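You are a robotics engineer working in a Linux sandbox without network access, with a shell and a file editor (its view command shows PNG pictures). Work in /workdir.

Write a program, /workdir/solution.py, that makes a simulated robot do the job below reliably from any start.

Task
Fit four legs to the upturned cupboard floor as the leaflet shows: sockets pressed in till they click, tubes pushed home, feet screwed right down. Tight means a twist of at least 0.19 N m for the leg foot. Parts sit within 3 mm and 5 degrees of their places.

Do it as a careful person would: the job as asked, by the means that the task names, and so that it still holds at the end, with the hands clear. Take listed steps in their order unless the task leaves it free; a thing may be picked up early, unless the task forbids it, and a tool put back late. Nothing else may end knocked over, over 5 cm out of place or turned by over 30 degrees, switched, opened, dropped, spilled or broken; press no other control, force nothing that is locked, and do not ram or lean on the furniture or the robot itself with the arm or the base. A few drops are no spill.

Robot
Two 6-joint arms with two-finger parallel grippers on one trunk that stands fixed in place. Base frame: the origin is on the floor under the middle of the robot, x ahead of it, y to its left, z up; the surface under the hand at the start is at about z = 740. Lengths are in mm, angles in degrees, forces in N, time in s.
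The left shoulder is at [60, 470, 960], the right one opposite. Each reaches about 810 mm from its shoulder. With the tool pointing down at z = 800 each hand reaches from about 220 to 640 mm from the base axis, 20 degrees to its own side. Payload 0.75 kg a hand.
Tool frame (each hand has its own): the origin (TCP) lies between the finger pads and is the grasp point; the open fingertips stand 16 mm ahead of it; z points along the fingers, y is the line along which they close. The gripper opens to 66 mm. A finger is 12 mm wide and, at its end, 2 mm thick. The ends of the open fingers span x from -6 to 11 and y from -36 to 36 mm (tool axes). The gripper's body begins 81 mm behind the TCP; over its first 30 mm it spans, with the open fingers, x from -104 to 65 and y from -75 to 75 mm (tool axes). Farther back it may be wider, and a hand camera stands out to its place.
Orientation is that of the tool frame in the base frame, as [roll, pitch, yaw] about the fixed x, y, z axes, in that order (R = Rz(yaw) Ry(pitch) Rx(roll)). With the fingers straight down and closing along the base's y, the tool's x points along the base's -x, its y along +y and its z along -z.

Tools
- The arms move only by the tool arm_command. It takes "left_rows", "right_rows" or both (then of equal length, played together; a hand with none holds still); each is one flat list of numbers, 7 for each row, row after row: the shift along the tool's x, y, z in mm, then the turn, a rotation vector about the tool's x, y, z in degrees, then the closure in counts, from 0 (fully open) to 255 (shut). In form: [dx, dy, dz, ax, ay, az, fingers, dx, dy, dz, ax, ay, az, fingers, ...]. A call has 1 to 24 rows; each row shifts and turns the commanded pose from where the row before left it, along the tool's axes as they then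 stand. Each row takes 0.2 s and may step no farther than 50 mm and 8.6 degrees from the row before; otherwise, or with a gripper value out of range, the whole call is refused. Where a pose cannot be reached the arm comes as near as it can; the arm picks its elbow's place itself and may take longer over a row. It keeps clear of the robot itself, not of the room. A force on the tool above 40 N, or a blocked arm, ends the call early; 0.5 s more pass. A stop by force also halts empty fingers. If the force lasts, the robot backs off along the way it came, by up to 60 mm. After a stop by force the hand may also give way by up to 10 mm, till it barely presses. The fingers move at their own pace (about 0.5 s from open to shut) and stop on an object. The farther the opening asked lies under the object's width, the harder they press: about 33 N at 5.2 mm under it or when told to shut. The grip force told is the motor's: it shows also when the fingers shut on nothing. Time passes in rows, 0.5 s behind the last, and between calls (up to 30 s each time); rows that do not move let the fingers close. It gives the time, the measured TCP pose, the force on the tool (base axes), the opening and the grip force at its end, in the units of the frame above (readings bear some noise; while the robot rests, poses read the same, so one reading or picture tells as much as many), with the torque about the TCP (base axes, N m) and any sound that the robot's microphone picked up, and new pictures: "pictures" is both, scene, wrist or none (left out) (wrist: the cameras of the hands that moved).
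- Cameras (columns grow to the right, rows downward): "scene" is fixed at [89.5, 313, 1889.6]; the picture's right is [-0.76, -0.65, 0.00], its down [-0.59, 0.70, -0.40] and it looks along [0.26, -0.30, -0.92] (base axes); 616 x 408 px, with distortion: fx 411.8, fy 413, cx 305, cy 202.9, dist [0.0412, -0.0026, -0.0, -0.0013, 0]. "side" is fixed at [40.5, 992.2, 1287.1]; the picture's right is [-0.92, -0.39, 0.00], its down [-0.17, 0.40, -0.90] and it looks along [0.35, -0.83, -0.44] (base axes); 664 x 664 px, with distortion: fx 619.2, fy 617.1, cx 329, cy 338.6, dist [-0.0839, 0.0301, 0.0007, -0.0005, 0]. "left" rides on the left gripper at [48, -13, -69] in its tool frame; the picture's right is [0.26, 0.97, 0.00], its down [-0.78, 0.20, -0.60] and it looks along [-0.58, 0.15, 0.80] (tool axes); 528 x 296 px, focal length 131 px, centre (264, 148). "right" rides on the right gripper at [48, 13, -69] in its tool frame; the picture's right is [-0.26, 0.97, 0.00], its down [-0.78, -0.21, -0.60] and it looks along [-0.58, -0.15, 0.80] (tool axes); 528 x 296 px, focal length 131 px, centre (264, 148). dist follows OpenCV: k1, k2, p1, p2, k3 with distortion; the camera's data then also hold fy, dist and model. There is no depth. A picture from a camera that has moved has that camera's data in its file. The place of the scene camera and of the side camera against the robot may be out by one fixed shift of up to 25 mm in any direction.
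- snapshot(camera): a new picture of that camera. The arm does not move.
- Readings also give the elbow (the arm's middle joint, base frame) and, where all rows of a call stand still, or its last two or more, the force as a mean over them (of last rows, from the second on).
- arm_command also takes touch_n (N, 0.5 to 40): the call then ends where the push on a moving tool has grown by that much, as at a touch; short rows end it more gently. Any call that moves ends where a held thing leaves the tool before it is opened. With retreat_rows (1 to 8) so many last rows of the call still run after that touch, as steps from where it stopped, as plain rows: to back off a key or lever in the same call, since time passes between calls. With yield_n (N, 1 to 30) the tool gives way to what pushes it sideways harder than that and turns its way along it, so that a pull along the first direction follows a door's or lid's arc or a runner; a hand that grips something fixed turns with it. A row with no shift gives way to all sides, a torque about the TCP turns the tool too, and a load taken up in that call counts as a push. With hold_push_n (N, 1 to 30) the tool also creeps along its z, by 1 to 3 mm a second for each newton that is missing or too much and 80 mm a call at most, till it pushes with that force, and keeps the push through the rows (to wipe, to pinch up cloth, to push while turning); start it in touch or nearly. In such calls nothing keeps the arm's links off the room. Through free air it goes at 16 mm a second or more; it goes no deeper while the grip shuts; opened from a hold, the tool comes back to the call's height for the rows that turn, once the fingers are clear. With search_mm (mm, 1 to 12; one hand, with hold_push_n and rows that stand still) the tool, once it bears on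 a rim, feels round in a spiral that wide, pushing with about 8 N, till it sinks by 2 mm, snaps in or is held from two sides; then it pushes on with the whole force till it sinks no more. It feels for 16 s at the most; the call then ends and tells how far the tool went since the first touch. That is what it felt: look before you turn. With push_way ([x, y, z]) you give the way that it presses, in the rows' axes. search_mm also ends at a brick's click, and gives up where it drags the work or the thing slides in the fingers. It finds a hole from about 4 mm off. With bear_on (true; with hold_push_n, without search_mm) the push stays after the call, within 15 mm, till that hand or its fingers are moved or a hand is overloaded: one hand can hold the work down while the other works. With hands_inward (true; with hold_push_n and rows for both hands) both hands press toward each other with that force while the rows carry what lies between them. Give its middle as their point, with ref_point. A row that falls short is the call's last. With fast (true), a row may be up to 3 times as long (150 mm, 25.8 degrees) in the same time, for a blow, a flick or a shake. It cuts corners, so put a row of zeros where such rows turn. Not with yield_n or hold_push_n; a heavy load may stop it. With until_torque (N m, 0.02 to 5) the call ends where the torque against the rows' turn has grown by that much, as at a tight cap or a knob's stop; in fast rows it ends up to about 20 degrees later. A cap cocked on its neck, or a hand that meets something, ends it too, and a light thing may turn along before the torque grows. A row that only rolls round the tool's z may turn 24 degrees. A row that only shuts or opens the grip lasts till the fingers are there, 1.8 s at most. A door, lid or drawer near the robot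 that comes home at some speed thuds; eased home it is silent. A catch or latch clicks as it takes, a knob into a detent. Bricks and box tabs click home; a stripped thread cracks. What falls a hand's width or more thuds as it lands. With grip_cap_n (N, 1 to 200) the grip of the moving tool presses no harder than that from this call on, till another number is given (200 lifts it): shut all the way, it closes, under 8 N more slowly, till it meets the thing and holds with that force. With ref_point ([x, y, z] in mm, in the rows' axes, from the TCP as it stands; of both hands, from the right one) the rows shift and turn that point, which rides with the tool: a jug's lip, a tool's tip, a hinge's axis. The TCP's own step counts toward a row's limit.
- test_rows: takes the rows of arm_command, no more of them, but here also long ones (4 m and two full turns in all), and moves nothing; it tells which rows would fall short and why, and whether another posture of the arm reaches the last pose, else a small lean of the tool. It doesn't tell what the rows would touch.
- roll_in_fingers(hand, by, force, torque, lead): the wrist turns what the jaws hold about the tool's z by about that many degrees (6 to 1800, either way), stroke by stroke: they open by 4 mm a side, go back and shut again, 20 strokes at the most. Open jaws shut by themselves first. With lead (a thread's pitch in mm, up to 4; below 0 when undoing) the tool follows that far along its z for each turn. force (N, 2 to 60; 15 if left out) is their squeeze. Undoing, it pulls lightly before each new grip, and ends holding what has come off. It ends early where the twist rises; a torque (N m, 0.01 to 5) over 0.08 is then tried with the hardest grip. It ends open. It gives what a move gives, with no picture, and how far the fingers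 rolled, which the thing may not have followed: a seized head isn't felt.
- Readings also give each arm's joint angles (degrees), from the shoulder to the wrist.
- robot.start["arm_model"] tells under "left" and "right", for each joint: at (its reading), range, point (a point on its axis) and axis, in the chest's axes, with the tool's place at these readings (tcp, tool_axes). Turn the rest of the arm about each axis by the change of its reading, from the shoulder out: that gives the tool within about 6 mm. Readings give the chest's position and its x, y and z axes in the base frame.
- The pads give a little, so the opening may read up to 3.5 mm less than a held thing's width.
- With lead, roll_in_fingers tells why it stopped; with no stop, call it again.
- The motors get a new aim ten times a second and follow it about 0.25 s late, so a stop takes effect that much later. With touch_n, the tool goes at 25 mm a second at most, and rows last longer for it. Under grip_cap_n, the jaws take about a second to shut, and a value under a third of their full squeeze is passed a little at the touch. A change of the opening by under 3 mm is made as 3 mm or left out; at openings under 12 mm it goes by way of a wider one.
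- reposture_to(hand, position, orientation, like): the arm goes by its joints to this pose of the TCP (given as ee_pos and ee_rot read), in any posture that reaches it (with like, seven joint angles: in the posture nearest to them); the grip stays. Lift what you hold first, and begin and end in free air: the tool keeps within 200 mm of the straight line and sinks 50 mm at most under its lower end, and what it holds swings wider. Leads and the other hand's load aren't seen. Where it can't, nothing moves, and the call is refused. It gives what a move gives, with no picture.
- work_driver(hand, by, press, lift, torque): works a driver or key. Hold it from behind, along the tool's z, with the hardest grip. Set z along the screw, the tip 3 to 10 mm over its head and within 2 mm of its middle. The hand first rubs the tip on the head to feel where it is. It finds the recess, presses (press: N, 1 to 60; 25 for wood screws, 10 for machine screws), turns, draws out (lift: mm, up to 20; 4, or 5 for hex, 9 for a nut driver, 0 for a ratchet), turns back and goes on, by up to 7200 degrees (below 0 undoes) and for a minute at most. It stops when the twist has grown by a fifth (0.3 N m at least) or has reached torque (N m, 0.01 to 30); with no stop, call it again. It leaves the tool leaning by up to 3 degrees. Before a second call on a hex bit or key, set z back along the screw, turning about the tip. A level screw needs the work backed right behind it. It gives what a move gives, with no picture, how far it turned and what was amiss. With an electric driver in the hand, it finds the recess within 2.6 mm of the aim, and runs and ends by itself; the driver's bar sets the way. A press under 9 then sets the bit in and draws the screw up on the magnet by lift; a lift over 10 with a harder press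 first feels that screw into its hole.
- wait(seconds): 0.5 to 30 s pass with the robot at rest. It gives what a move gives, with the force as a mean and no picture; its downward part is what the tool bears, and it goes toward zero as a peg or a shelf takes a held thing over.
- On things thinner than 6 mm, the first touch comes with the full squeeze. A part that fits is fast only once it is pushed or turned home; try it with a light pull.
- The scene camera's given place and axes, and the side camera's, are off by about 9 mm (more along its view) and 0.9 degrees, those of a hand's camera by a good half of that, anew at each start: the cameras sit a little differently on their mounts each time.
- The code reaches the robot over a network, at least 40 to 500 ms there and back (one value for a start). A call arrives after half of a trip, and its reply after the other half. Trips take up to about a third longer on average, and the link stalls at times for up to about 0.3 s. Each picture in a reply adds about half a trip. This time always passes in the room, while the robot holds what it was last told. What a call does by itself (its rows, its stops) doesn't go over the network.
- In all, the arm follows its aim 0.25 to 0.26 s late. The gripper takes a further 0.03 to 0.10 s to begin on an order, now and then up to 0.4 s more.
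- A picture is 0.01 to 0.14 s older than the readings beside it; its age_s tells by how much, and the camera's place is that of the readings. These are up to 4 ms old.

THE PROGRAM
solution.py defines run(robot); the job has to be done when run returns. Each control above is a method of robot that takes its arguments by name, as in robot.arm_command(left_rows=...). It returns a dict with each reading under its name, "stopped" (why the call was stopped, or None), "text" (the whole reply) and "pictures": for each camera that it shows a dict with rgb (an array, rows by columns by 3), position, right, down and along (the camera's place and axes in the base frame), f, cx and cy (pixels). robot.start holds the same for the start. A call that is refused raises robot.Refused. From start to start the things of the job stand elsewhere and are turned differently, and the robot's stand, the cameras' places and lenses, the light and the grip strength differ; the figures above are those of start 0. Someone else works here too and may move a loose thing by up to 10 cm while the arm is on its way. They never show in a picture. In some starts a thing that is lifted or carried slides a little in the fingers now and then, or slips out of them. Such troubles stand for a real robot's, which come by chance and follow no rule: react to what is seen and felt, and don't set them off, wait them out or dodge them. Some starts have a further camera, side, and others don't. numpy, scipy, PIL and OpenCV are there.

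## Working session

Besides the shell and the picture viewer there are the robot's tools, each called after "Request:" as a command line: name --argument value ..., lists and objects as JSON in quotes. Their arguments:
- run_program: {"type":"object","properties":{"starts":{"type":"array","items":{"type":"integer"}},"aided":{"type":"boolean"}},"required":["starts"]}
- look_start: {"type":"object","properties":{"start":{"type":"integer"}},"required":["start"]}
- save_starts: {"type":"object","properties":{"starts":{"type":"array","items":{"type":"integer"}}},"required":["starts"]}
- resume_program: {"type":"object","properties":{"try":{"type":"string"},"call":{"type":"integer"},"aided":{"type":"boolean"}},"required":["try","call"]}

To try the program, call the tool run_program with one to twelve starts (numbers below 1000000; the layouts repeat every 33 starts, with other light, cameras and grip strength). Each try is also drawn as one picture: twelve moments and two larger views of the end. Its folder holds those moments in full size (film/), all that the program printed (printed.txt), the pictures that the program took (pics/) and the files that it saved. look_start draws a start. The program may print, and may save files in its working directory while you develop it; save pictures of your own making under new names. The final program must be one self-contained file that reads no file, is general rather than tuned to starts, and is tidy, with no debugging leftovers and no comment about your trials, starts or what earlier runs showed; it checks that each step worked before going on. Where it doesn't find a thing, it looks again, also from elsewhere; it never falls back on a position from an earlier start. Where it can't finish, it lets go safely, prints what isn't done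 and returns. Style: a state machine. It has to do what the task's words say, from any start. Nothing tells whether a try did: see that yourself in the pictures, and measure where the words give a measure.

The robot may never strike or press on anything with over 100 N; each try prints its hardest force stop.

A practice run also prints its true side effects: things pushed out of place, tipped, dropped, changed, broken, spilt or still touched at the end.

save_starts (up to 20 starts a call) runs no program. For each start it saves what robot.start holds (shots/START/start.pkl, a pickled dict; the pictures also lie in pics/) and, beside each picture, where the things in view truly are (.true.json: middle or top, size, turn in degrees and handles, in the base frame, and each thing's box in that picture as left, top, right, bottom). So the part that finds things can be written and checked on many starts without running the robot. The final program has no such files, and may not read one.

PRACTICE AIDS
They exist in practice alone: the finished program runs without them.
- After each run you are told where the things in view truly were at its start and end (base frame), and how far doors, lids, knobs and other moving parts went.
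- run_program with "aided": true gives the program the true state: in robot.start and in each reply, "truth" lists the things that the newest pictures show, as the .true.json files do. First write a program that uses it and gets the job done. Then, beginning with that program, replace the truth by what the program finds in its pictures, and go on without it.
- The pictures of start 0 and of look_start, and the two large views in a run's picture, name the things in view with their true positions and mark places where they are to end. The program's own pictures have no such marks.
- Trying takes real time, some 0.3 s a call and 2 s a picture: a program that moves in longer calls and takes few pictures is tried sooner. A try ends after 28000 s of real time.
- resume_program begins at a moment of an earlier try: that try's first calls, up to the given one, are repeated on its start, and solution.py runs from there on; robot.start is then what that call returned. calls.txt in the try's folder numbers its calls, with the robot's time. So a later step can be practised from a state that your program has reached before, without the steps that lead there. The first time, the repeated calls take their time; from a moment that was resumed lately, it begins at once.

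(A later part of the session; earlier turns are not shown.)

```bash
cd /workdir; cat src/c_view.py src/d_parts.py
```

```text
# ---------------------------------------------------------------------------------------------
# Pictures
# ---------------------------------------------------------------------------------------------

RED, YELLOW = 0, 1


def camera_pose(picture):
    """The camera's pose as the robot gives it."""
    left, _, right = np.linalg.svd(np.array([picture[k] for k in ("right", "down", "along")], float).T)
    return pose(left @ right, picture["position"])


def yellowness(rgb, bright):
    """A measure that is higher on the board than on the table, the floor or the table's orange rim."""
    warm, yellow = np.log(rgb[..., 0] / rgb[..., 1]), np.log(rgb[..., 1] / rgb[..., 2])
    orange = np.maximum(warm - np.median(warm[bright]) - 0.05, 0)
    background = np.percentile(yellow[bright & (orange == 0)], 85) - 0.16
    weight = np.minimum(orange / 0.25, 1) ** 2
    return (1 - weight) * (yellow - 1.5 * orange) + weight * background


class View:
    """A picture without distortion, with the pose of its camera and its colour cues."""

    def __init__(self, picture, camera):
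        self.camera = camera
        self.focal = np.array([picture["f"], picture.get("fy", picture["f"])])
        self.centre = np.array([picture["cx"], picture["cy"]]) - 0.5
        rgb = np.asarray(picture["rgb"], np.float32)
        self.size = rgb.shape[:2]
        self.blocked = np.zeros(self.size, np.uint8)
        if picture.get("dist") is not None:
            matrix = np.array([[self.focal[0], 0, self.centre[0]], [0, self.focal[1], self.centre[1]], [0, 0, 1]])
            lens = np.array(picture["dist"], float)
            rgb = cv2.undistort(rgb, matrix, lens)
            self.blocked[cv2.undistort(np.ones(self.size, np.float32), matrix, lens) < 0.99] = 1
        self.rgb = cv2.GaussianBlur(rgb, (0, 0), 0.6) + 4.0
        self.log = np.log(self.rgb + 4.0)
        red = self.rgb[..., 0] / np.percentile(self.rgb[..., 0], 85)
        self.channels = [red, 3.0 * yellowness(self.rgb, red > 0.7)]

    @property
    def eye(self):
        return self.camera[:3, 3]

    def local(self, points):
        return (np.asarray(points, float) - self.eye) @ self.camera[:3, :3]

    def project(self, points):
        """Pixels of points; those behind the camera fall far outside the picture."""
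        local = self.local(points)
        pixels = local[..., :2] / np.maximum(local[..., 2:], 1.0) * self.focal + self.centre
        return np.where(local[..., 2:] > 1.0, pixels, -1e4)

    def rays(self, pixels):
        flat = (pixels - self.centre) / self.focal
        return np.concatenate([flat, np.ones_like(flat[..., :1])], -1) @ self.camera[:3, :3].T

    def sample(self, image, pixels, outside=np.nan):
        return map_coordinates(image, [pixels[..., 1], pixels[..., 0]], order=1, cval=outside, output=float)

    def cues(self, edges, pixels):
        """For each outline point, the values of its own channel at the pixels given for it."""
        values = np.zeros(pixels.shape[:-1])
        for index, image in enumerate(self.channels):
            values[edges.channel == index] = self.sample(image, pixels[edges.channel == index])
        return values

    def paint(self, mask, corners, value=1):
        """Fills the outline of a convex solid, as far as it lies in front of the camera."""
        local = self.local(corners)
        front, back = local[local[:, 2] > 3.0], local[local[:, 2] <= 3.0]
        if not len(front):
            return mask
        if len(back):
            a, b = np.repeat(front, len(back), 0), np.tile(back, (len(front), 1))
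            front = np.vstack([front, a + (b - a) * ((a[:, 2] - 3.0) / (a[:, 2] - b[:, 2]))[:, None]])
        pixels = front[:, :2] / front[:, 2:] * self.focal + self.centre
        cv2.fillConvexPoly(mask, cv2.convexHull(np.round(pixels * 8).astype(np.int32)), value, cv2.LINE_8, 3)
        return mask

    def mask(self, solids, grow=0):
        """Where the solids are in the picture, grown by some pixels."""
        mask = np.zeros(self.size, np.uint8)
        for corners in solids:
            self.paint(mask, corners)
        return cv2.dilate(mask, np.ones((2 * grow + 1,) * 2, np.uint8)) if grow else mask

    def block_hand(self, tool, opening, margin):
        solids = [finger_corners(opening, side, margin) for side in (-1, 1)] + [RAIL]
        self.blocked |= self.mask([transform(tool, corners) for corners in solids], grow=1)

    def from_above(self, image, grid):
        """An image laid over a grid of points; nan where the camera does not see them."""
        pixels = self.project(grid)
        seen = self.sample(self.blocked, pixels, 1.0) == 0
        return np.where(seen, self.sample(image, pixels), np.nan)


def level_grid(frame, x_range, y_range, step):
    """Points of a frame's xy plane; x runs along the first axis."""
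    x, y = np.meshgrid(np.arange(*x_range, step), np.arange(*y_range, step), indexing="ij")
    return transform(frame, np.stack([x, y, np.zeros_like(x)], -1))


def best_match(layers, grid, template, angles, allowed=None):
    """Where and how turned a template (a function of x and y that gives weights) fits best."""
    step = np.linalg.norm(grid[1, 0] - grid[0, 0])
    offsets = level_grid(pose(), (-300, 300 + step / 2), (-300, 300 + step / 2), step)
    layers = [np.nan_to_num(layer).astype(np.float32) for layer in layers]
    best = (-np.inf, None, None)
    for angle in angles:
        local = offsets @ rot_z(angle)
        score = sum(cv2.filter2D(layer, -1, weights.astype(np.float32), borderType=cv2.BORDER_CONSTANT)
                    for layer, weights in zip(layers, template(local[..., 0], local[..., 1])))
        if allowed is not None:
            score = np.where(allowed, score, -np.inf)
        index = np.unravel_index(np.argmax(score), score.shape)
        if score[index] > best[0]:
            best = (score[index], grid[index], angle)
    return best[0] * step ** 2, best[1], best[2]


# ---------------------------------------------------------------------------------------------
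# Fitting models to the edges in pictures
# ---------------------------------------------------------------------------------------------

@dataclass
class Edges:
    """Points of a model's outline; across each normal the picture's channel should rise."""
    points: np.ndarray
    normals: np.ndarray
    channel: np.ndarray

    @staticmethod
    def along(view, points, tangents, uphill, channel, busy):
        """Keeps those of the points that are in plain sight; uphill is a direction in the picture."""
        pixels = view.project(points)
        direction = view.project(points + 0.1 * tangents) - pixels
        normals = unit(np.stack([-direction[:, 1], direction[:, 0]], -1))
        normals *= np.sign(np.sum(normals * uphill, -1, keepdims=True))
        keep = (view.sample(busy, pixels, 1.0) == 0) & (np.abs(normals).sum(-1) > 0)
        return Edges(points[keep], normals[keep], np.full(keep.sum(), channel))

    @staticmethod
    def join(pieces):
        return Edges(*(np.concatenate(column) for column in
                       zip(*((e.points, e.normals, e.channel) for e in pieces))))

    def only(self, keep):
        return Edges(self.points[keep], self.normals[keep], self.channel[keep])


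@dataclass
class Fit:
    """A fitted pose, the share of the outline that the pictures confirm, and its information."""
    frame: np.ndarray
    found: int
    share: float
    information: np.ndarray


def find_steps(view, edges, reach):
    """For each outline point the pixel of the clearest rise within reach, and whether there is one."""
    pixels = view.project(edges.points)
    offsets = np.arange(-reach - 1.5, reach + 1.51, 0.5)
    lines = pixels[:, None] + edges.normals[:, None] * offsets[None, :, None]
    values = view.cues(edges, lines)
    rise = np.nan_to_num(values[:, 4:] - values[:, :-4], nan=-1.0)
    offsets = offsets[2:-2]
    peak = np.argmax(rise * (1 - 0.4 * (offsets / (reach + 1)) ** 2), axis=1)
    inner = np.clip(peak, 1, len(offsets) - 2)
    rows = np.arange(len(peak))
    before, top, after = (rise[rows, inner + k] for k in (-1, 0, 1))
    shift = offsets[inner] + np.clip(0.25 * (before - after) / np.minimum(before - 2 * top + after, -1e-6), -0.5, 0.5)
    return pixels + edges.normals * shift[:, None], (peak == inner) & (top > 0.06)


def align(views, outline, frame, pivot, spread, reaches, axes=np.eye(3)):
    """Moves a model until its outline lies on the pictures' edges.

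    outline(view, frame) gives the model's Edges. The model may turn about the pivot and shift by
    about spread (degrees about, then mm along the axes).
    """
    scale = np.kron(np.eye(2), axes.T) / np.asarray(spread, float)[:, None]
    prior = scale.T @ scale
    twist = np.zeros(6)
    errors, expected, information = np.zeros(0), 0, np.zeros((6, 6))
    for reach in reaches:
        motion = about(pivot, from_rotvec(twist[:3]), twist[3:])
        slopes, errors, expected = [np.zeros((0, 6))], [np.zeros(0)], 0
        for view in views:
            edges = outline(view, motion @ frame)
            if not len(edges.points):
                continue
            expected += len(edges.points)
            steps, found = find_steps(view, edges, reach)
            edges, steps = edges.only(found), steps[found]
            local = view.local(edges.points)
            across = edges.normals * view.focal / local[:, 2:]
            pull = np.c_[across, -np.sum(across * local[:, :2], 1) / local[:, 2]] @ view.camera[:3, :3].T
            slopes.append(np.c_[np.radians(np.cross(edges.points - pivot - twist[3:], pull)), pull])
            errors.append(np.sum((steps - view.project(edges.points)) * edges.normals, 1))
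        slopes, errors = np.vstack(slopes), np.concatenate(errors)
        change = np.zeros(6)
        for width in np.array([0.6, 0.4, 0.25, 0.2, 0.2]) * max(reach, 2.5):
            weights = 1 / (1 + ((errors - slopes @ change) / width) ** 2)
            information = (slopes.T * weights) @ slopes
            change = np.linalg.solve(information + prior, (slopes.T * weights) @ errors - prior @ twist)
        twist = twist + change
        errors = errors - slopes @ change
    found = int(np.sum(np.abs(errors) < 1.0))
    return Fit(about(pivot, from_rotvec(twist[:3]), twist[3:]) @ frame, found, found / max(expected, 1), information)


# ---------------------------------------------------------------------------------------------
# The panel
# ---------------------------------------------------------------------------------------------

def panel_edges(view, panel, busy):
    """The edges of the board, the lip and the holes, as this camera sees them."""
    eye = transform(inverse(panel), view.eye)
    low, top = TABLE_Z - BOARD_Z, LIP_Z - BOARD_Z
    (x, y), lip = BOARD_HALF, -BOARD_HALF[1] - LIP_WIDTH
    lines = [((-x, -y + 12), (-x, y - 3), low if eye[0] < -x else 0, (1, 0), YELLOW),
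             ((x, -y + 12), (x, y - 3), low if eye[0] > x else 0, (-1, 0), YELLOW),
             ((-x + 3, y), (x - 3, y), low if eye[1] > y else 0, (0, -1), YELLOW),
             ((-x + 8, -y), (x - 8, -y), 0 if eye[1] > -y else top, (0, 1), RED)]
    if eye[1] - lip < 0.7 * eye[2]:
        lines.append(((-x + 8, lip), (x - 8, lip), low if eye[1] < lip else top, (0, -1), RED))
    curves = []
    for start, end, z, uphill, channel in lines:
        points = np.linspace((*start, z), (*end, z), int(np.linalg.norm(np.subtract(end, start)) / 4))
        curves.append((points, unit(points[1] - points[0]), np.array([*uphill, 0.0]), channel))
    ring = np.array([heading(a) for a in range(0, 360, 30)])
    curves += [((*hole, 0) + HOLE_RADIUS * ring, np.cross(UP, ring), ring, RED) for hole in HOLES]
    pieces = []
    for points, tangents, uphill, channel in curves:
        world = transform(panel, points)
        uphill = view.project(transform(panel, points + 0.1 * uphill)) - view.project(world)
        pieces.append(Edges.along(view, world, tangents @ panel[:3, :3].T, uphill, channel, busy))
    return Edges.join(pieces)


def panel_support(view, panel, busy):
    """The share of the panel's edges that a view confirms, across the direction in which it is least."""
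    edges = panel_edges(view, panel, busy)
    pixels = view.project(edges.points)
    inner, outer = (view.cues(edges, pixels + side * 2.5 * edges.normals) for side in (1, -1))
    found = inner - outer > 0.14
    slopes = [np.sum((view.project(edges.points + way) - pixels) * edges.normals, 1) for way in panel[:3, :2].T]
    across = np.argmax(np.abs(slopes), axis=0)
    return min(found[across == k].sum() / (np.sum(across == k) + 4) for k in (0, 1))


def panel_template(x, y):
    def within(margin):
        return (np.abs(x) < BOARD_HALF[0] + margin) & (np.abs(y) < BOARD_HALF[1] + margin)
    lip = (np.abs(x) < BOARD_HALF[0]) & (np.abs(y + BOARD_HALF[1] + LIP_WIDTH / 2) < LIP_WIDTH / 2)
    return [1.0 * within(0) + 1.0 * (within(0) & ~within(-30)) - 2.0 * (within(32) & ~within(0)), 2.0 * lip]


def search_panel(view, guess, reach, turn):
    """Finds the panel roughly, by its yellow board and its blue lip, near a guessed pose."""
    grid = level_grid(guess, (-reach - 170, reach + 170), (-reach - 250, reach + 250), 5.0)
    red, green, blue = (view.from_above(view.log[..., k], grid) for k in range(3))
    if np.isfinite(red).sum() < 500:
        return guess
    bright = red > np.nanpercentile(red, 80) - 0.45
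    yellow = green - blue
    split = np.mean(np.percentile(yellow[bright], [20, 90]))
    board = np.where(bright & (red - green < 0.35), np.clip((yellow - split) / 0.05, -1, 1), 0.0)
    lip = ~bright & (blue - red > np.median((blue - red)[bright]) + 0.35)
    allowed = np.linalg.norm(grid - guess[:3, 3], axis=-1) <= reach
    _, middle, angle = best_match([board, lip], grid, panel_template, np.arange(-turn, turn + 0.1, 3.0), allowed)
    return pose(guess[:3, :3] @ rot_z(angle), middle)


def align_panel(view, guess, doubt, tight=1.0):
    """Fits the panel in a hand camera's picture, trying start points up to doubt mm from the guess."""
    def outline(v, frame):
        return panel_edges(v, frame, v.blocked)

    pivot = np.array([*view.eye[:2], BOARD_Z])
    spread = np.array([4, 4, 4, 15, 15, 10])
    steps = np.arange(-doubt, doubt + 1, 20)
    fits = [align([view], outline, shifted(guess, (x, y, 0)), pivot, spread * tight, (8, 6, 4, 3))
            for x in steps for y in steps]
    best = max(fits, key=lambda fit: fit.found * fit.share)
    return align([view], outline, best.frame, pivot, spread, (3, 2, 2))


# ---------------------------------------------------------------------------------------------
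# The parts
# ---------------------------------------------------------------------------------------------

CIRCLE = np.array([heading(a) for a in np.arange(0, 360, 7.5)])


@dataclass(eq=False)
class Part:
    """A socket, tube or foot; its frame's z runs along its axis, upward when it is fitted."""
    kind: str
    frame: np.ndarray

    @property
    def centre(self):
        return self.frame[:3, 3]

    @property
    def axis(self):
        return self.frame[:3, 2]

    @property
    def tilt(self):
        return angle_between(self.axis, UP)

    def moved(self, motion):
        return Part(self.kind, motion @ self.frame)

    def solids(self, margin=0.0):
        """For each of its cylinders, points around both ends."""
        return [transform(self.frame, np.vstack([CIRCLE[::2] * (radius + margin) + UP * z
                                                 for z in (low - margin, high + margin)]))
                for radius, low, high in SHAPES[self.kind]]

    def points(self):
        return np.vstack(self.solids())

    def distance(self, points):
        """How far points are from the part's surface; negative inside."""
        local = transform(inverse(self.frame), points)
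        radius, low, high = SHAPES[self.kind].T
        sideways = np.hypot(local[..., 0], local[..., 1])[..., None] - radius
        lengthways = np.maximum(low - local[..., 2:], local[..., 2:] - high)
        outside = np.hypot(np.maximum(sideways, 0), np.maximum(lengthways, 0))
        return np.min(outside + np.minimum(np.maximum(sideways, lengthways), 0), axis=-1)

    def covers(self, view, pixels):
        """Whether the rays of these pixels meet the part."""
        origin = transform(inverse(self.frame), view.eye)
        rays = view.rays(pixels) @ self.frame[:3, :3]
        radius, low, high = SHAPES[self.kind].T
        flat = np.sum(rays[:, :2] ** 2, 1, keepdims=True) + 1e-12
        nearest = -(rays[:, :2] @ origin[:2])[:, None] / flat
        square = nearest ** 2 - (origin[:2] @ origin[:2] - radius ** 2) / flat
        half = np.sqrt(np.maximum(square, 0))
        ends = (np.stack([low, high])[:, None] - origin[2]) / (rays[:, 2:] + 1e-12)
        return np.any(np.maximum(nearest - half, ends.min(0)) < np.minimum(nearest + half, ends.max(0)), axis=1)

    def edges(self, view, busy):
        """The part's outline against a lighter background."""
        eye = transform(inverse(self.frame), view.eye)
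        away, towards = np.hypot(eye[0], eye[1]), np.degrees(np.arctan2(eye[1], eye[0]))
        points, tangents, middles = [], [], []
        for radius, low, high in SHAPES[self.kind]:
            count = len(points)
            for z in (low, high):
                points.append(CIRCLE * radius + UP * z)
                tangents.append(np.cross(UP, CIRCLE))
            if away > radius:
                heights = np.arange(low + 1.5, high, 3.0)[:, None] * UP
                for side in (-1, 1):
                    points.append(radius * heading(towards + side * np.degrees(np.arccos(radius / away))) + heights)
                    tangents.append(np.tile(UP, (len(heights), 1)))
            middles += [np.tile(UP * (low + high) / 2, (len(p), 1)) for p in points[count:]]
        points, middles = (transform(self.frame, np.vstack(p)) for p in (points, middles))
        edges = Edges.along(view, points, np.vstack(tangents) @ self.frame[:3, :3].T,
                            view.project(points) - view.project(middles), RED, busy)
        pixels = view.project(edges.points)
        return edges.only(~self.covers(view, pixels + 0.4 * edges.normals)
                          & ~self.covers(view, pixels + 2.0 * edges.normals))


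def standing(kind, x, y, z):
    return Part(kind, pose(None, (x, y, z)))


def resting(kind, tilt, direction, place):
    """A part that is tilted towards a direction and has its lowest point at the place's height."""
    part = Part(kind, pose(rot_z(direction) @ rot_y(tilt)))
    return Part(kind, shifted(part.frame, place - UP * part.points()[:, 2].min()))


def outline_of(things):
    return [solid for thing in things for solid in thing.solids()]


def align_part(views, part, others, spread, reaches, axes=np.eye(3), floor=-np.inf):
    """Fits a part's outline, leaving out what is sunk in a floor or has other dark things by it."""
    busy = {id(view): view.blocked | view.mask(others, grow=3) for view in views}

    def outline(view, frame):
        edges = Part(part.kind, frame).edges(view, busy[id(view)])
        return edges.only(edges.points[:, 2] > floor - 3)

    return align(views, outline, part.frame, part.centre, spread, reaches, axes)


# ---------------------------------------------------------------------------------------------
# What is known of the table and the things on it
# ---------------------------------------------------------------------------------------------

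@dataclass(eq=False)
class Box:
    """A block between two corners in a frame."""
    frame: np.ndarray
    low: np.ndarray
    high: np.ndarray

    def solids(self, margin=0.0):
        return [transform(self.frame, box_corners(np.subtract(self.low, margin), np.add(self.high, margin)))]

    def distance(self, points):
        local = transform(inverse(self.frame), points)
        beyond = np.maximum(self.low - local, local - self.high)
        return np.linalg.norm(np.maximum(beyond, 0), axis=-1) + np.minimum(beyond.max(-1), 0)

    def lies_under(self, points, margin=0.0):
        local = transform(inverse(self.frame), points)
        return np.maximum(self.low - local, local - self.high)[..., :2].max(-1) < margin


ROBOT_DECK = Box(pose(), (-250, -650, 700), (174, 650, 835))


def board_of(panel):
    return Box(panel, (*-BOARD_HALF, TABLE_Z - BOARD_Z), (*BOARD_HALF, 0.0))


def lip_of(panel):
    x, y = BOARD_HALF
    return Box(panel, (-x, -y - LIP_WIDTH, TABLE_Z - BOARD_Z), (x, -y, LIP_Z - BOARD_Z))


@dataclass
class World:
    """The panel's pose, the table's outline, the fixed things, and the loose and fitted parts."""
    panel: np.ndarray
    table: np.ndarray
    racks: list = field(default_factory=list)
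    leaflets: list = field(default_factory=list)
    loose: list = field(default_factory=list)
    legs: list = field(default_factory=lambda: [[] for _ in HOLES])
    tight: set = field(default_factory=set)

    def hole(self, index, z=BOARD_Z):
        return transform(self.panel, (*HOLES[index], z - BOARD_Z))

    def corner_way(self, index):
        """The direction from a hole to its corner of the panel."""
        return self.panel[:3, :3] @ unit((*np.sign(HOLES[index]), 0.0))

    def on_seat(self, part):
        """Whether a loose part stands in or on a seat."""
        return part.tilt < 15 and any(np.linalg.norm((part.centre - self.hole(k))[:2]) < 7 for k in range(len(HOLES)))

    def missing(self):
        """How many parts are not accounted for."""
        counts = collections.Counter(part.kind for part in self.parts())
        return sum(max(0, len(HOLES) - counts[kind]) for kind in KINDS)

    def tasks(self):
        """What is still to be done, as (kind, hole), in the order of the leaflet."""
        return [(kind, hole) for kind in KINDS for hole, leg in enumerate(self.legs)
                if kind not in leg or (kind == "foot" and hole not in self.tight)]

    def fitted(self):
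        return [standing(kind, *self.hole(index, FITTED_Z[kind]))
                for index, leg in enumerate(self.legs) for kind in leg]

    def blocks(self):
        return [board_of(self.panel), lip_of(self.panel), ROBOT_DECK] + self.racks + self.leaflets

    def parts(self, but=None):
        """All parts, but for the one that is at the place of the given part."""
        return self.fitted() + [part for part in self.loose if not (but and np.linalg.norm(part.centre - but.centre) < 15)]

    def inside_table(self, points):
        """How far points are inside the table's outline."""
        along = unit(np.roll(self.table, -1, 0) - self.table)
        inward = np.cross(UP, along)
        return np.min(np.asarray(points) @ inward.T - np.sum(inward * self.table, 1), axis=-1)

    def floor(self, point):
        """The height of the surface under a point."""
        if board_of(self.panel).lies_under(point):
            return BOARD_Z
        return RACK_Z if any(rack.lies_under(point) for rack in self.racks) else TABLE_Z
```

```bash
cd /workdir; tail -14 runs/031_start13/log.txt | cut -c1-200; echo; tail -22 runs/031_start18/log.txt | cut -c1-200 | head -12; cat src/a_geometry.py | sed -n 1,60p
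```

```text
                                                                                          ~~~~~^^^^^^^^^^^^^^^^^^^
  File "solution.py", line 2280, in touch
    arm.advance(UP * (tool[2, 3] - 7 - arm.tool[2, 3]), 3); arm.press(6); z1 = arm.tool[2, 3]; f1 = arm.force[2]; arm.press(12); z2 = arm.tool[2, 3]; arm.look()
    ~~~~~~~~~~~^^^^^^^^^^^^^^^^^^^^^^^^^^^^^^^^^^^^^^^^^^^
  File "solution.py", line 1169, in advance
    self.follow([self.aim + taken_up + change for change in [0] + changes], step)
    ~~~~~~~~~~~^^^^^^^^^^^^^^^^^^^^^^^^^^^^^^^^^^^^^^^^^^^^^^^^^^^^^^^^^^^^^^^^^^
  File "solution.py", line 1102, in follow
    return self.send(rows, **options)
           ~~~~~~~~~^^^^^^^^^^^^^^^^^
  File "solution.py", line 1076, in send
    raise Stopped(reply["stopped"])
<run_path>.Stopped: stopped in row 14 (right hand): the force on the tool passed its limit at 41 N (the readings are from after the stop); the commanded pose is now the measured one


       TRUE 
 179  382.3 r advance<touch              P  359.2 -479.9 757.7 z  -0.0  -0.2 q6    1 F  -0.3   0.0   3.6 M  0.05 e [-0.2  1.6 -0.1  0.5 -1.7 -0.6] g 2.5  stopped in row 14 (right hand): the force on t
Traceback (most recent call last):
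  File "solution.py", line 2269, in dev_run
    body(job, state) if body else job.run(state)
    ~~~~^^^^^^^^^^^^
  File "solution.py", line 2291, in body
    k = np.argmin(np.abs(distance_from(arm, spots) - r) + 2 * np.maximum(0, 85 - rooms)); touch(sk, arm, spots[k])
                                                                                          ~~~~~^^^^^^^^^^^^^^^^^^^
  File "solution.py", line 2280, in touch
    arm.advance(UP * (tool[2, 3] - 7 - arm.tool[2, 3]), 3); arm.press(6); z1 = arm.tool[2, 3]; f1 = arm.force[2]; arm.press(12); z2 = arm.tool[2, 3]; arm.look()
    ~~~~~~~~~~~^^^^^^^^^^^^^^^^^^^^^^^^^^^^^^^^^^^^^^^^^^^
"""Fits four legs (socket, tube, foot) to an upturned cupboard floor with two soft arms.

The scene camera maps the table, the hand cameras calibrate the arms on the panel and guide
every grasp and insertion, and a state machine works through the steps of the leaflet.
Lengths are in mm, angles in degrees, forces in N; poses are 4 x 4 matrices in the base frame.
"""
import collections
import contextlib
import enum
import functools
import itertools
from dataclasses import dataclass, field, replace

import cv2
import numpy as np
from scipy.ndimage import map_coordinates
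from scipy.optimize import least_squares
from scipy.spatial.transform import Rotation

# ---------------------------------------------------------------------------------------------
# Sizes of the things
# ---------------------------------------------------------------------------------------------

TABLE_Z = 740.0
BOARD_Z = 758.0
LIP_Z = 776.0
RACK_Z = 756.0

# The panel's frame has its origin in the middle of the board's top, with the lip towards -y.
BOARD_HALF = np.array([130.0, 200.0])
LIP_WIDTH = 22.0
HOLE_RADIUS = 7.0
HOLES = np.array([[-85.0, 145.0], [-85.0, -145.0], [85.0, 145.0], [85.0, -145.0]])

# Each part is a stack of cylinders (radius, from, to) along its axis, from its middle.
SHAPES = {
    "socket": np.array([[7.0, -20.5, -7.5], [29.0, -7.5, -2.5], [20.0, -2.5, 20.5]]),
    "tube": np.array([[15.0, -60.0, -37.0], [17.0, -37.0, 60.0]]),
    "foot": np.array([[21.5, -20.5, 10.5], [28.0, 10.5, 20.5]]),
}
KINDS = ("socket", "tube", "foot")
FITTED_Z = {"socket": 765.5, "tube": 823.0, "foot": 878.0}

UP = np.array([0.0, 0.0, 1.0])


# ---------------------------------------------------------------------------------------------
# Geometry
# ---------------------------------------------------------------------------------------------

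def unit(v):
    v = np.asarray(v, float)
    return v / (np.linalg.norm(v, axis=-1, keepdims=True) + 1e-12)


def heading(angle):
    return np.array([np.cos(np.radians(angle)), np.sin(np.radians(angle)), 0.0])


def rot_z(angle):
```

```bash
cd /workdir; cat src/h_planning.py
```

```text
# ---------------------------------------------------------------------------------------------
# Planning routes, grasps and places
# ---------------------------------------------------------------------------------------------

HAND_BLOCKS = [((-40, -76, -110), (30, 76, -64)), ((30, -38, -100), (66, 38, -64)), ((-122, -35, -145), (-40, 35, -85))]
LONGEST_SPAN = 598.0

# Where along its axis a part is gripped from above and, when it is upside down, from below.
GRIP_AT = {"socket": (17.5, -5.0), "tube": (45.0, -47.0), "foot": (15.5, -8.0)}
PITCHES = (0, 15, -15, 30, -30, 38, 45, -45, 50, 55, -55, 125, -125, 135, -135, 150, -150)
LYING = {"socket": 111, "tube": 90, "foot": 78}
SPINS = np.arange(0, 360, 15)

# A push that passes the panel's centre of weight turns it by its length times the miss over this area.
CENTRE_OF_WEIGHT, TURNING_AREA = np.array([0.0, -18.0, 0.0]), 45000.0
PUSH_OPENING, PUSH_DEPTH = 3.0, 10.0


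@functools.lru_cache(maxsize=None)
def hand_shape(opening):
    """Points on the hand in the tool's frame, each with the distance that it has to keep."""
    points = []
    for side in (-1, 1):
        tip, root = finger_corners(opening, side).reshape(2, 4, 3)
        for share in (0, 0.08, 0.18, 0.3, 0.45, 0.6, 0.8, 1):
            ring = tip + (root - tip) * share
            points += [(*point, 6 * share) for point in [*ring, *(ring[:2] + ring[2:]) / 2]]
    for low, high in HAND_BLOCKS:
        axes = [np.linspace(a, b, int((b - a) / 24) + 2) for a, b in zip(low, high)]
        points += [(*point, 8) for point in itertools.product(*axes)]
    points += [(0, 0, -z, 58) for z in (140, 170, 200, 230)]
    return np.array(points)


def grip_width(kind, height):
    return 2 * max(radius for radius, low, high in SHAPES[kind] if low <= height <= high)


def reach(arm, tool):
    """The joint angles for a tool pose, or None if the arm does not reach it with ease."""
    if np.linalg.norm(tool[:3, 3] - tool[:3, 2] * WRIST_TO_TCP - arm.calibration.shoulder) > LONGEST_SPAN:
        return None
    q = arm.calibration.joints(tool)
    easy = -60 < q[1] < 68.5 and q[2] < 160 and abs(q[3]) < 100 and 14 < q[4] < 120 and abs(q[5]) < 168
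    return q if easy else None


def strain(q):
    """A cost for postures with a stretched elbow, a straight wrist or a far rolled hand."""
    return max(0, 50 - q[2]) / 6 + max(0, 35 - q[4]) / 6 + abs(q[3]) / 30 + abs(q[5]) / 60


def within_reach(arm, tool):
    """The joint angles for the tool pose, drawn towards the shoulder as far as needed."""
    inward = unit((arm.shoulder - tool[:3, 3]) * (1, 1, 0))
    for distance in range(0, 300, 10):
        q = reach(arm, shifted(tool, inward * distance))
        if q is not None:
            return q
    return arm.calibration.joints(tool)


def upright_if_nearly(part):
    return standing(part.kind, *part.centre) if part.tilt < 8 else part


def backed_off(tool, distance):
    return shifted(tool, -distance * tool[:3, 2])


def bearing(arm, point):
    return np.degrees(np.arctan2(*(point - arm.shoulder)[1::-1]))


def distance_from(arm, point):
    return np.linalg.norm((point - arm.shoulder)[..., :2], axis=-1)


@dataclass
class Grasp:
    """A tool pose at a part, with the width to be gripped and the opening for the approach."""
    arm: Arm
    part: Part
    tool: np.ndarray
    pitch: float
    width: float
    opening: float
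    cost: float

    @property
    def held(self):
        return self.part.moved(inverse(self.tool))


@dataclass
class Push:
    """A tool pose at the panel's edge, the way to push it, and the slope of the fingers' side there."""
    arm: Arm
    tool: np.ndarray
    way: np.ndarray
    slope: float
    cost: float

    @property
    def start(self):
        return shifted(self.tool, -9 * unit(self.way))

    @property
    def end(self):
        return shifted(self.tool, self.way)


def against_edge(rotation, edge, ahead):
    """The pose in which the fingers reach below a point of an edge and touch it, and their side's slope."""
    tips, roots = np.concatenate([finger_corners(PUSH_OPENING, side).reshape(2, 4, 3) for side in (-1, 1)], 1) @ rotation.T
    sides = unit(roots - tips)
    touching = tips + sides * ((tips[:, 2].min() + PUSH_DEPTH - tips[:, 2]) / sides[:, 2])[:, None]
    first = np.argmax(touching @ ahead)
    return pose(rotation, edge - touching[first]), np.degrees(np.arctan2(sides[first] @ ahead, sides[first, 2]))


class Planner:
    """Finds postures and routes that keep the hand and its load clear of everything known."""

    def __init__(self, world):
        self.world = world

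    def room(self, tools, opening, held=None, but=None):
        """For each tool pose, how far the hand and its load are from touching something."""
        shape = hand_shape(int(round(opening)))
        if held:
            body = np.vstack([np.linspace(*np.split(solid[::2], 2), 5).reshape(-1, 3) for solid in held.solids()])
            shape = np.vstack([shape, np.c_[body, np.full(len(body), 2.0)]])
        tools = np.array(tools)
        points = shape[:, :3] @ tools[:, :3, :3].transpose(0, 2, 1) + tools[:, None, :3, 3]
        gaps = np.minimum(points[..., 2] - TABLE_Z, 90.0)
        for thing in self.world.blocks() + self.world.parts(but):
            corners = np.vstack(thing.solids())
            near = np.all((points > corners.min(0) - 90) & (points < corners.max(0) + 90), axis=-1)
            gaps[near] = np.minimum(gaps[near], thing.distance(points[near]))
        return np.min(gaps - shape[:, 3], axis=1)

    def route(self, arm, goal):
        """Postures that lead to the goal: straight, or by way of places as little higher as needed."""
        def room_along(postures):
            tools = []
            for a, b in zip(postures, postures[1:]):
                tools += map(arm.calibration.tool, np.linspace(a, b, 2 + int(np.abs(b - a) @ (8, 8, 6, 3, 3, 2) / 22)))
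            return self.room(tools, arm.opening, arm.held).min()

        ends = [arm.tool, arm.calibration.tool(goal)]
        needed = min(16.0, self.room(ends, arm.opening, arm.held).min() - 1.0)
        best = (room_along([arm.q, goal]), [goal])
        for lift, inward in itertools.product((0, 30, 60, 100, 140, 180, 230), (0, 90)):
            if best[0] >= needed:
                break
            height = max(end[2, 3] for end in ends) + lift
            above = [shifted(end, UP * (height - end[2, 3])) for end in ends]
            ways = [within_reach(arm, tool) for tool in above]
            if inward:
                middle = arm.calibration.tool(np.mean(ways, 0))
                ways.insert(1, within_reach(arm, shifted(middle, -inward * heading(bearing(arm, middle[:3, 3])))))
            if all(reach(arm, arm.calibration.tool(q)) is not None for q in ways):
                best = max(best, (room_along([arm.q, *ways, goal]), [*ways, goal]), key=lambda option: option[0])
        if best[0] < min(needed, 0.0) - 4.0:
            raise Trouble(f"no free way for the {arm.side} hand")
        return best[1]

    def easiest(self, arm, options, opening, held=None, but=None, extras=None):
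        """Of some options, each a list of tool poses, the index and cost of the best; None if none will do."""
        postures = [[reach(arm, tool) for tool in tools] for tools in options]
        possible = [k for k, qs in enumerate(postures) if all(q is not None for q in qs)]
        if not possible:
            return None
        rooms = self.room([tool for k in possible for tool in options[k]], opening, held, but)
        rooms = rooms.reshape(len(possible), -1).min(1)
        costs = [(max(map(strain, postures[k])) + max(0, 10 - room) / 2 + (extras[k] if extras else 0), k)
                 for k, room in zip(possible, rooms) if room > 0.5]
        return min(costs)[::-1] if costs else None

    def grasp(self, arm, part, pitch):
        """The best grasp in which the tool is pitched so much against the part's axis, or None."""
        height = GRIP_AT[part.kind][abs(pitch) > 90]
        width = grip_width(part.kind, height)
        tools = [part.frame @ pose(tool_down(spin, pitch), UP * height) for spin in SPINS]
        tools = [tool for tool in tools if angle_between(tool[:3, 2], -UP) < 64]
        options = [[tool, backed_off(tool, 25), backed_off(tool, 55), shifted(tool, UP * 35)] for tool in tools]
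        for opening in sorted({min(FULL_OPENING, width + extra) for extra in (20, 12)}, reverse=True):
            best = self.easiest(arm, options, opening, but=part)
            if best:
                tool = tools[best[0]]
                cost = best[1] + min(abs(pitch), 180 - abs(pitch)) / 12 + angle_between(tool[:3, 2], -UP) / 20
                return Grasp(arm, part, tool, pitch, width, opening, cost)
        return None

    def placing(self, arm, held, target, opening, but=None, hover=30.0, outlook=None):
        """The best tool pose in which the held part is the target, with the camera towards the outlook, or None."""
        tools = [target.frame @ pose(rot_z(spin)) @ inverse(held.frame) for spin in SPINS]
        tools = [tool for tool in tools if angle_between(tool[:3, 2], -UP) < 64]
        options = [[tool, shifted(tool, UP * hover), backed_off(tool, hover)] for tool in tools]
        extras = [0 if outlook is None else max(0, angle_between(tool[:3, 0], outlook) - 40) / 15 for tool in tools]
        best = self.easiest(arm, options, opening, but=but, extras=extras)
        return tools[best[0]] if best else None

    def pushing(self, arm, goal):
        """The best push with the shut fingers on an edge that moves the panel towards the goal, or None."""
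        panel = self.world.panel
        wanted = transform(inverse(panel), goal[:3, 3])
        axis = int(abs(wanted[1]) > abs(wanted[0]))
        ahead = np.eye(3)[axis] * np.sign(wanted[axis])
        across, distance = np.cross(UP, ahead), abs(wanted[axis])
        slant = np.clip(wanted @ across / distance, -0.25, 0.25)
        block = footprint(panel)
        depth = abs((block.low if wanted[axis] > 0 else block.high)[axis] - CENTRE_OF_WEIGHT[axis])
        steer = np.clip(np.radians(yaw_of(panel) - yaw_of(goal)) * TURNING_AREA / distance, -60, 60)
        way, outward = panel[:3, :3] @ (ahead + across * slant), -panel[:3, :3] @ ahead
        for miss in range(0, 141, 20):
            pushes = []
            for aside, lean, roll in itertools.product({miss, -miss}, range(0, 43, 6), (0, 25, -25, 60, -60, 100, -100, 150, -150)):
                edge = transform(panel, CENTRE_OF_WEIGHT - ahead * depth + across * (steer + aside - slant * depth))
                edge[2] = LIP_Z if ahead[1] > 0 else BOARD_Z
                for azimuth in (bearing(arm, edge), np.degrees(np.arctan2(outward[1], outward[0]))):
                    tool, slope = against_edge(tool_down(azimuth, lean) @ rot_z(roll), edge, -outward)
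                    length = min(distance, np.radians(4) * TURNING_AREA / max(miss, 1))
                    push = Push(arm, tool, way * length, slope, miss / 8 + lean / 15)
                    if reach(arm, push.end) is not None:
                        pushes.append(push)
            best = self.easiest(arm, [[push.start, shifted(push.start, UP * 35)] for push in pushes], PUSH_OPENING,
                                extras=[push.cost for push in pushes])
            if best:
                return replace(pushes[best[0]], cost=best[1])
        return None

    def free_spots(self, part, on_panel, keep_clear):
        """Level places with room for a part to stand, and how much room each has; a foot may stand on a rack."""
        world = self.world
        spots = level_grid(pose(), (200, 700), (-700, 700), 20.0).reshape(-1, 3)
        on_board = board_of(world.panel).lies_under(spots, -25) & on_panel
        spots[:, 2] = np.where(on_board, BOARD_Z, TABLE_Z)
        room = np.where(on_board, np.inf, board_of(world.panel).distance(spots + UP * 10))
        for rack in world.racks:
            room = np.minimum(room, rack.distance(spots + UP * 10))
        for rack in world.racks if part.kind == "foot" else ():
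            spots = np.vstack([spots, transform(rack.frame, [(x, 0, 0) for x in range(-120, 121, 20)])])
        room = np.minimum(np.r_[room, np.full(len(spots) - len(room), 40.0)], world.inside_table(spots) - 15.0)
        for thing in [lip_of(world.panel), ROBOT_DECK, *world.leaflets, *world.parts(but=part), *keep_clear]:
            room = np.minimum(room, thing.distance(spots + UP * 10))
        for index in range(len(HOLES)):
            room = np.minimum(room, np.linalg.norm(spots - world.hole(index), axis=1))
        return spots[room > 38], room[room > 38]

    def grasps(self, part, arms, pitches=PITCHES):
        return [grasp for arm in arms for pitch in pitches if (grasp := self.grasp(arm, part, pitch))]

    def places_for(self, grasp, spots, rooms, taker, lean, tilt):
        """Some spots, each with its cost, that both the grasping arm and a taker with a lean can reach."""
        own_lean = abs(abs(grasp.pitch) - tilt)
        spans = [distance_from(arm, spots) - WRIST_TO_TCP * np.sin(np.radians(angle))
                 for arm, angle in ((grasp.arm, own_lean), (taker, lean))]
        far, near = np.max(spans, 0), np.min(spans, 0)
        costs = (grasp.cost + np.linalg.norm(spots - grasp.part.centre, axis=1) / 150 + np.maximum(0, 90 - rooms) / 12
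                 + np.maximum(0, far - 520) / 15 + np.maximum(0, 330 - near) / 20)
        chosen = []
        for k in np.argsort(costs):
            if far[k] < 574 and own_lean < 60 and all(np.linalg.norm(spots[k] - spot) > 25 for _, spot in chosen):
                chosen.append((costs[k], spots[k]))
            if len(chosen) == 8:
                break
        return chosen

    def staging(self, grasps, takers, lean=0, tilt=0, on_panel=True, keep_clear=()):
        """One of the grasps, and a place to set its part down where a taker gets it with so much lean."""
        if not grasps:
            return None
        part = grasps[0].part
        spots, rooms = self.free_spots(part, on_panel, keep_clear)
        options = [(cost, grasp, taker, spot) for grasp in grasps for taker in takers
                   for cost, spot in self.places_for(grasp, spots, rooms, taker, lean, tilt)]
        for _, grasp, taker, spot in sorted(options, key=lambda option: option[0]):
            for turn in (180, 135, -135, 90, -90, 0) if tilt else (0,):
                target = resting(part.kind, tilt, bearing(grasp.arm, spot) + turn, spot)
                if (self.placing(grasp.arm, grasp.held, target, grasp.opening, but=part) is not None
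                        and self.without(part).grasps(target, [taker], (45, -45, 55, -55) if tilt else (lean,))):
                    return grasp, target
        return None

    def bringing(self, parts, workers, arms):
        """A grasp and a place that bring one of the parts nearer to being fitted by a worker."""
        options = [self.grasps(part, arms) for part in parts]
        for grasps in options:
            if plan := self.staging(grasps, workers):
                return plan
        for grasps in options:
            reachers = {grasp.arm for grasp in grasps}
            leans = () if reachers & set(workers) else (30, 45)
            for lean in leans:
                if plan := self.staging(grasps, workers, lean):
                    return plan
            if all(grasp.pitch for grasp in grasps) and (plan := self.staging(grasps, arms)):
                return plan
        for part, grasps in zip(parts, options):
            if part.tilt > 100 and (plan := self.staging(grasps, arms, tilt=LYING[part.kind])):
                return plan
        for part in parts:
            around = [Box(pose(None, part.centre), (-100, -100, -100), (100, 100, 100))]
            for other in sorted(self.without(part).world.loose, key=lambda p: np.linalg.norm(p.centre - part.centre)):
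                if around[0].lies_under(other.centre, 25) and (plan := self.clearing(other, arms, keep_clear=around)):
                    return plan
        return None

    def clearing(self, part, arms, **where):
        """A grasp and a place that take a part out of the way."""
        grasps = self.grasps(upright_if_nearly(part), arms)
        return self.staging(grasps, arms, **where) or self.staging(grasps, arms, tilt=LYING[part.kind], **where)

    def without(self, part):
        others = self.world.parts(but=part)
        return Planner(replace(self.world, loose=[other for other in self.world.loose if other in others]))


# How far from a shoulder each kind of part is fitted, and how far its hole may overhang the table.
WORK_RADIUS = {"socket": 580.0, "tube": 572.0, "foot": 566.0}
OVERHANG = {"socket": 8.0, "tube": 18.0, "foot": 8.0}


def workable(world, panel, hole, kind, arm, margin=0.0):
    """Whether an arm can fit a part of this kind at a hole, with the panel in this pose."""
    place = transform(panel, (*HOLES[hole], 0.0))
    return (220 < distance_from(arm, place) < WORK_RADIUS[kind] - margin
            and world.inside_table(place) + TABLE_TRIM > margin - OVERHANG[kind])


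def footprint(panel):
    """The block that the panel with its lip takes up on the table."""
    return Box(panel, lip_of(panel).low, board_of(panel).high)


def merit(world, panel, tasks, arms):
    """Counts the tasks that can be done on a panel in this pose: the next kind foremost, handovers least."""
    total = 0
    for kind in KINDS:
        able = np.array([[workable(world, panel, hole, kind, arm, 6.0) for arm in arms] for k, hole in tasks if k == kind])
        if len(able):
            near = [sum(part.kind == kind and distance_from(arm, part.centre) < 730 for part in world.loose) for arm in arms]
            doable = able.any(1).sum()
            total += (110 if kind == tasks[0][0] else 10) * doable + min(doable, np.minimum(able.sum(0), near).sum())
    return total


def best_panel_pose(world, home, tasks, arms):
    """The place between the racks at which the panel serves the tasks (kind, hole) best."""
    deck = [(ROBOT_DECK.high[0] + 28, y, TABLE_Z) for y in range(-300, 301, 50)]
    rim = np.vstack([deck] + [np.linspace(*rack.solids()[0][[k, k + 4]], 12) for rack in world.racks for k in (0, 2)])
    options = []
    for x, y in itertools.product(np.arange(-175, 60, 5), np.arange(-35, 36, 5)):
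        panel = home @ pose(None, (x, y, 0))
        if world.inside_table(panel[:3, 3]) > 12 and footprint(panel).distance(rim).min() > 10:
            way = np.abs(panel[:3, 3] - world.panel[:3, 3])
            options.append((merit(world, panel, tasks, arms) - 0.02 * way[0] - 0.04 * (way[1] + abs(y)), x, y))
    _, x, y = max(options, default=(0, 0, 0))
    return home @ pose(None, (x, y, 0))
```

```bash
cd /workdir; grep -v '^  File\|^    ' runs/031_start13/log.txt | tail -12 | cut -c1-170; grep TRUE runs/031_start13/log.txt | tail -3; ls runs/031_start13; cat runs/031_start13/printed.txt | tail -5; cat t11.py; cat rv.py
```

```text
 163  385.9 r look<touch                 P  492.8  -64.2 774.8 z   0.8   0.5 q6    0 F   2.3   1.3   8.9 M  0.07 e [ 0.1 -0.3 -0.1  0.3 -0.5  0.2] g 4.2  
#### right floor 758 r 590 roll 0 err 1.3 (10 N) 1.3 (9 N)
 164  387.8 r relax<touch                P  494.3  -61.8 781.7 z   1.0   0.8 q6    0 F -11.8  -9.3   0.9 M  0.08 e [-0.2 -1.4  0.3 -0.0 -0.8 -0.0] g 4.2  
 165  390.3 r advance<touch              P  494.3  -62.7 810.2 z   1.0   0.5 q6    0 F   6.4   6.4  -4.1 M  0.13 e [-0.2 -2.4 -0.6  0.2 -0.0 -0.1] g 4.2  
 166  394.1 r travel<go                  P  363.3 -478.0 791.0 z   0.8   0.0 q6   -0 F   1.2   1.0   2.5 M -0.07 e [-0.4  0.1 -0.1 -0.1 -0.4 -0.2] g 4.2  
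 167  396.5 r hook<settle                P  357.0 -481.6 777.1 z  -0.5  -0.0 q6   -0 F   1.7  -1.6   4.1 M  0.08 e [ 0.1 -0.1 -0.1  0.0 -0.2 -0.3] g 4.2  
 168  399.2 r hook<settle                P  360.3 -480.5 780.5 z   0.2  -0.0 q6   -1 F   0.5  -1.0   2.8 M  0.19 e [ 0.2 -0.1 -0.1  0.1  0.0  0.2] g 4.2  
 169  400.3 r look<touch                 P  360.1 -480.4 780.4 z   0.2  -0.0 q6   -1 F   1.0  -1.3   2.8 M  0.17 e [ 0.2 -0.1 -0.2  0.1  0.0  0.2] g 4.2  
 170  404.4 r advance<touch              P  359.3 -480.2 758.8 z   0.1  -0.0 q6   -1 F  -1.7   0.5   2.5 M  0.04 e [ 0.1  2.0 -0.4  0.1 -2.0  0.2] g 4.2  stopped in row 1
Traceback (most recent call last):
<run_path>.Stopped: stopped in row 14 (right hand): the force on the tool passed its limit at 41 N (the readings are from after the stop); the commanded pose is now the m

       TRUE pane(460,59,758.0 t0 y-90)
       TRUE pane(460,59,758.0 t0 y-90)
       TRUE 
calls.txt
dev.pkl
film
film.png
log.txt
pics
printed.txt
solution.py
           ~~~~~~~~~^^^^^^^^^^^^^^^^^
  File "solution.py", line 1076, in send
    raise Stopped(reply["stopped"])
<run_path>.Stopped: stopped in row 14 (right hand): the force on the tool passed its limit at 41 N (the readings are from after the stop); the commanded pose is now the measured one

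import re, glob, numpy as np, collections
for f in sorted(glob.glob('runs/02[4-9]_start*/log.txt')):
    L = open(f).read().split('\n'); d = collections.defaultdict(list); side = None; true = []; cal = []
    for l in L:
        m = re.match(r'\s*\d+\s+[\d.]+ ([lr]) ', l)
        if m: side = m.group(1)
        if 'calibrate' in l and 'array' in l: v = [float(x) for x in re.search(r'array\(\[(.*?)\]', l).group(1).split(',')]; cal.append('sz %.1f mz %.1f' % (v[8], v[14]))
        if 'TRUE' in l: true = [(k, float(x), float(y), float(z)) for k, x, y, z in re.findall(r'(\w{4})\((-?\d+),(-?\d+),([\d.]+)', l)]
        for tag in ('align_part', 'see_load', 'see_foot'):
            if l.strip().startswith(tag):
                m = re.search(r'(\w{4})\((-?[\d.]+),(-?[\d.]+),([\d.]+) t', l); k, x, y, z = m.group(1), *map(float, m.groups()[1:])
                c = [t for t in true if t[0] == k and np.hypot(t[1] - x, t[2] - y) < 25 and abs(t[3] - z) < 15]
                if c: d[side, tag[:7] + ' ' + k].append(z - c[0][3])
    if d:
        print(f, cal)
        for s in 'lr': print('   ', s, ' | '.join('%s %.1f±%.1f (%d)' % (k[1], np.mean(v), np.std(v), len(v)) for k, v in sorted(d.items()) if k[0] == s))
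"""Offline access to the looks of a dev run."""
from t1 import *
import lib, json, glob, io, sys
from PIL import Image
def job_from(data):
    class U(pickle.Unpickler):
        def persistent_load(s, i): return None if i == 'robot' else getattr(lib, i)
        def find_class(s, m, n): return getattr(lib, n) if hasattr(lib, n) and not m.startswith(('numpy','collections','builtins')) else super().find_class(m, n)
    return U(io.BytesIO(data)).load()
class Run:
    def __init__(s, name):
        s.dir = glob.glob('/workdir/runs/%s' % name)[0]; d = pickle.load(open(s.dir + '/dev.pkl', 'rb')); s.states, s.looks = d['states'], d['looks']
        files = sorted([f for f in glob.glob(s.dir + '/pics/*.png') if f.endswith(('left.png', 'right.png'))], key=lambda f: int(f.split('/')[-1].split('_')[0]))
        for l, f in zip(s.looks[::-1], files[::-1]): l['file'] = f
        s.last = job_from(s.states[-1][2])
    def job(s, call): return job_from([d for c, n, d in s.states if c <= call][-1])
    def look(s, call):
        l = min(s.looks, key=lambda l: abs(l['call'] - call)); job = s.job(l['call'] - 1)
        arm = [a for a in job.arms if a.side == l['side']][0]
        p = json.load(open(l['file'][:-3] + 'json')); p['rgb'] = np.array(Image.open(l['file']).convert('RGB'))
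        arm.q, arm.opening = l['q'], l['opening']; arm.held = l['held'] and Part(*l['held'])
        if 'cal' in l: arm.calibration = arm.calibration.varied(l['cal'])
        w = job.world; w.panel = l['panel']; w.loose = [Part(*x) for x in l['loose']]; w.legs = l['legs']
        v = View(p, arm.calibration.camera(arm.q)); v.block_hand(arm.tool, arm.opening, 1.5); v.info = l
        return job, arm, v
def outline(im, v, things, col, sc):
    for t in things:
        m = v.mask(t.solids()); c, _ = cv2.findContours(cv2.resize(m, None, fx=sc, fy=sc, interpolation=0), cv2.RETR_EXTERNAL, cv2.CHAIN_APPROX_NONE); cv2.drawContours(im, c, -1, col, 1)
    return im
def show(run, calls, sc=1.5, cols=2, marks=True):
    ims = []
    for c in calls:
        job, arm, v = run.look(c); w = job.world
        busy = v.blocked | v.mask(outline_of(w.parts() + ([arm.load] if arm.held else [])), grow=3)
        im = draw(v, panel_edges(v, w.panel, busy) if marks else None, sc)
        if marks: outline(im, v, w.parts(), (0, 255, 255), sc); outline(im, v, [arm.load] if arm.held else [], (255, 0, 255), sc)
        cv2.putText(im, '%d %s' % (v.info['call'], v.info['tag']), (5, 20), 0, .6, (0, 0, 255), 2); ims.append(im)
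    cv2.imwrite('/workdir/v/a.png', mont(ims, cols))
if __name__ == '__main__':
    show(Run(sys.argv[1] + '*' if '_' not in sys.argv[1] else sys.argv[1].replace('_', '_start')), [int(a) for a in sys.argv[2:]])
```

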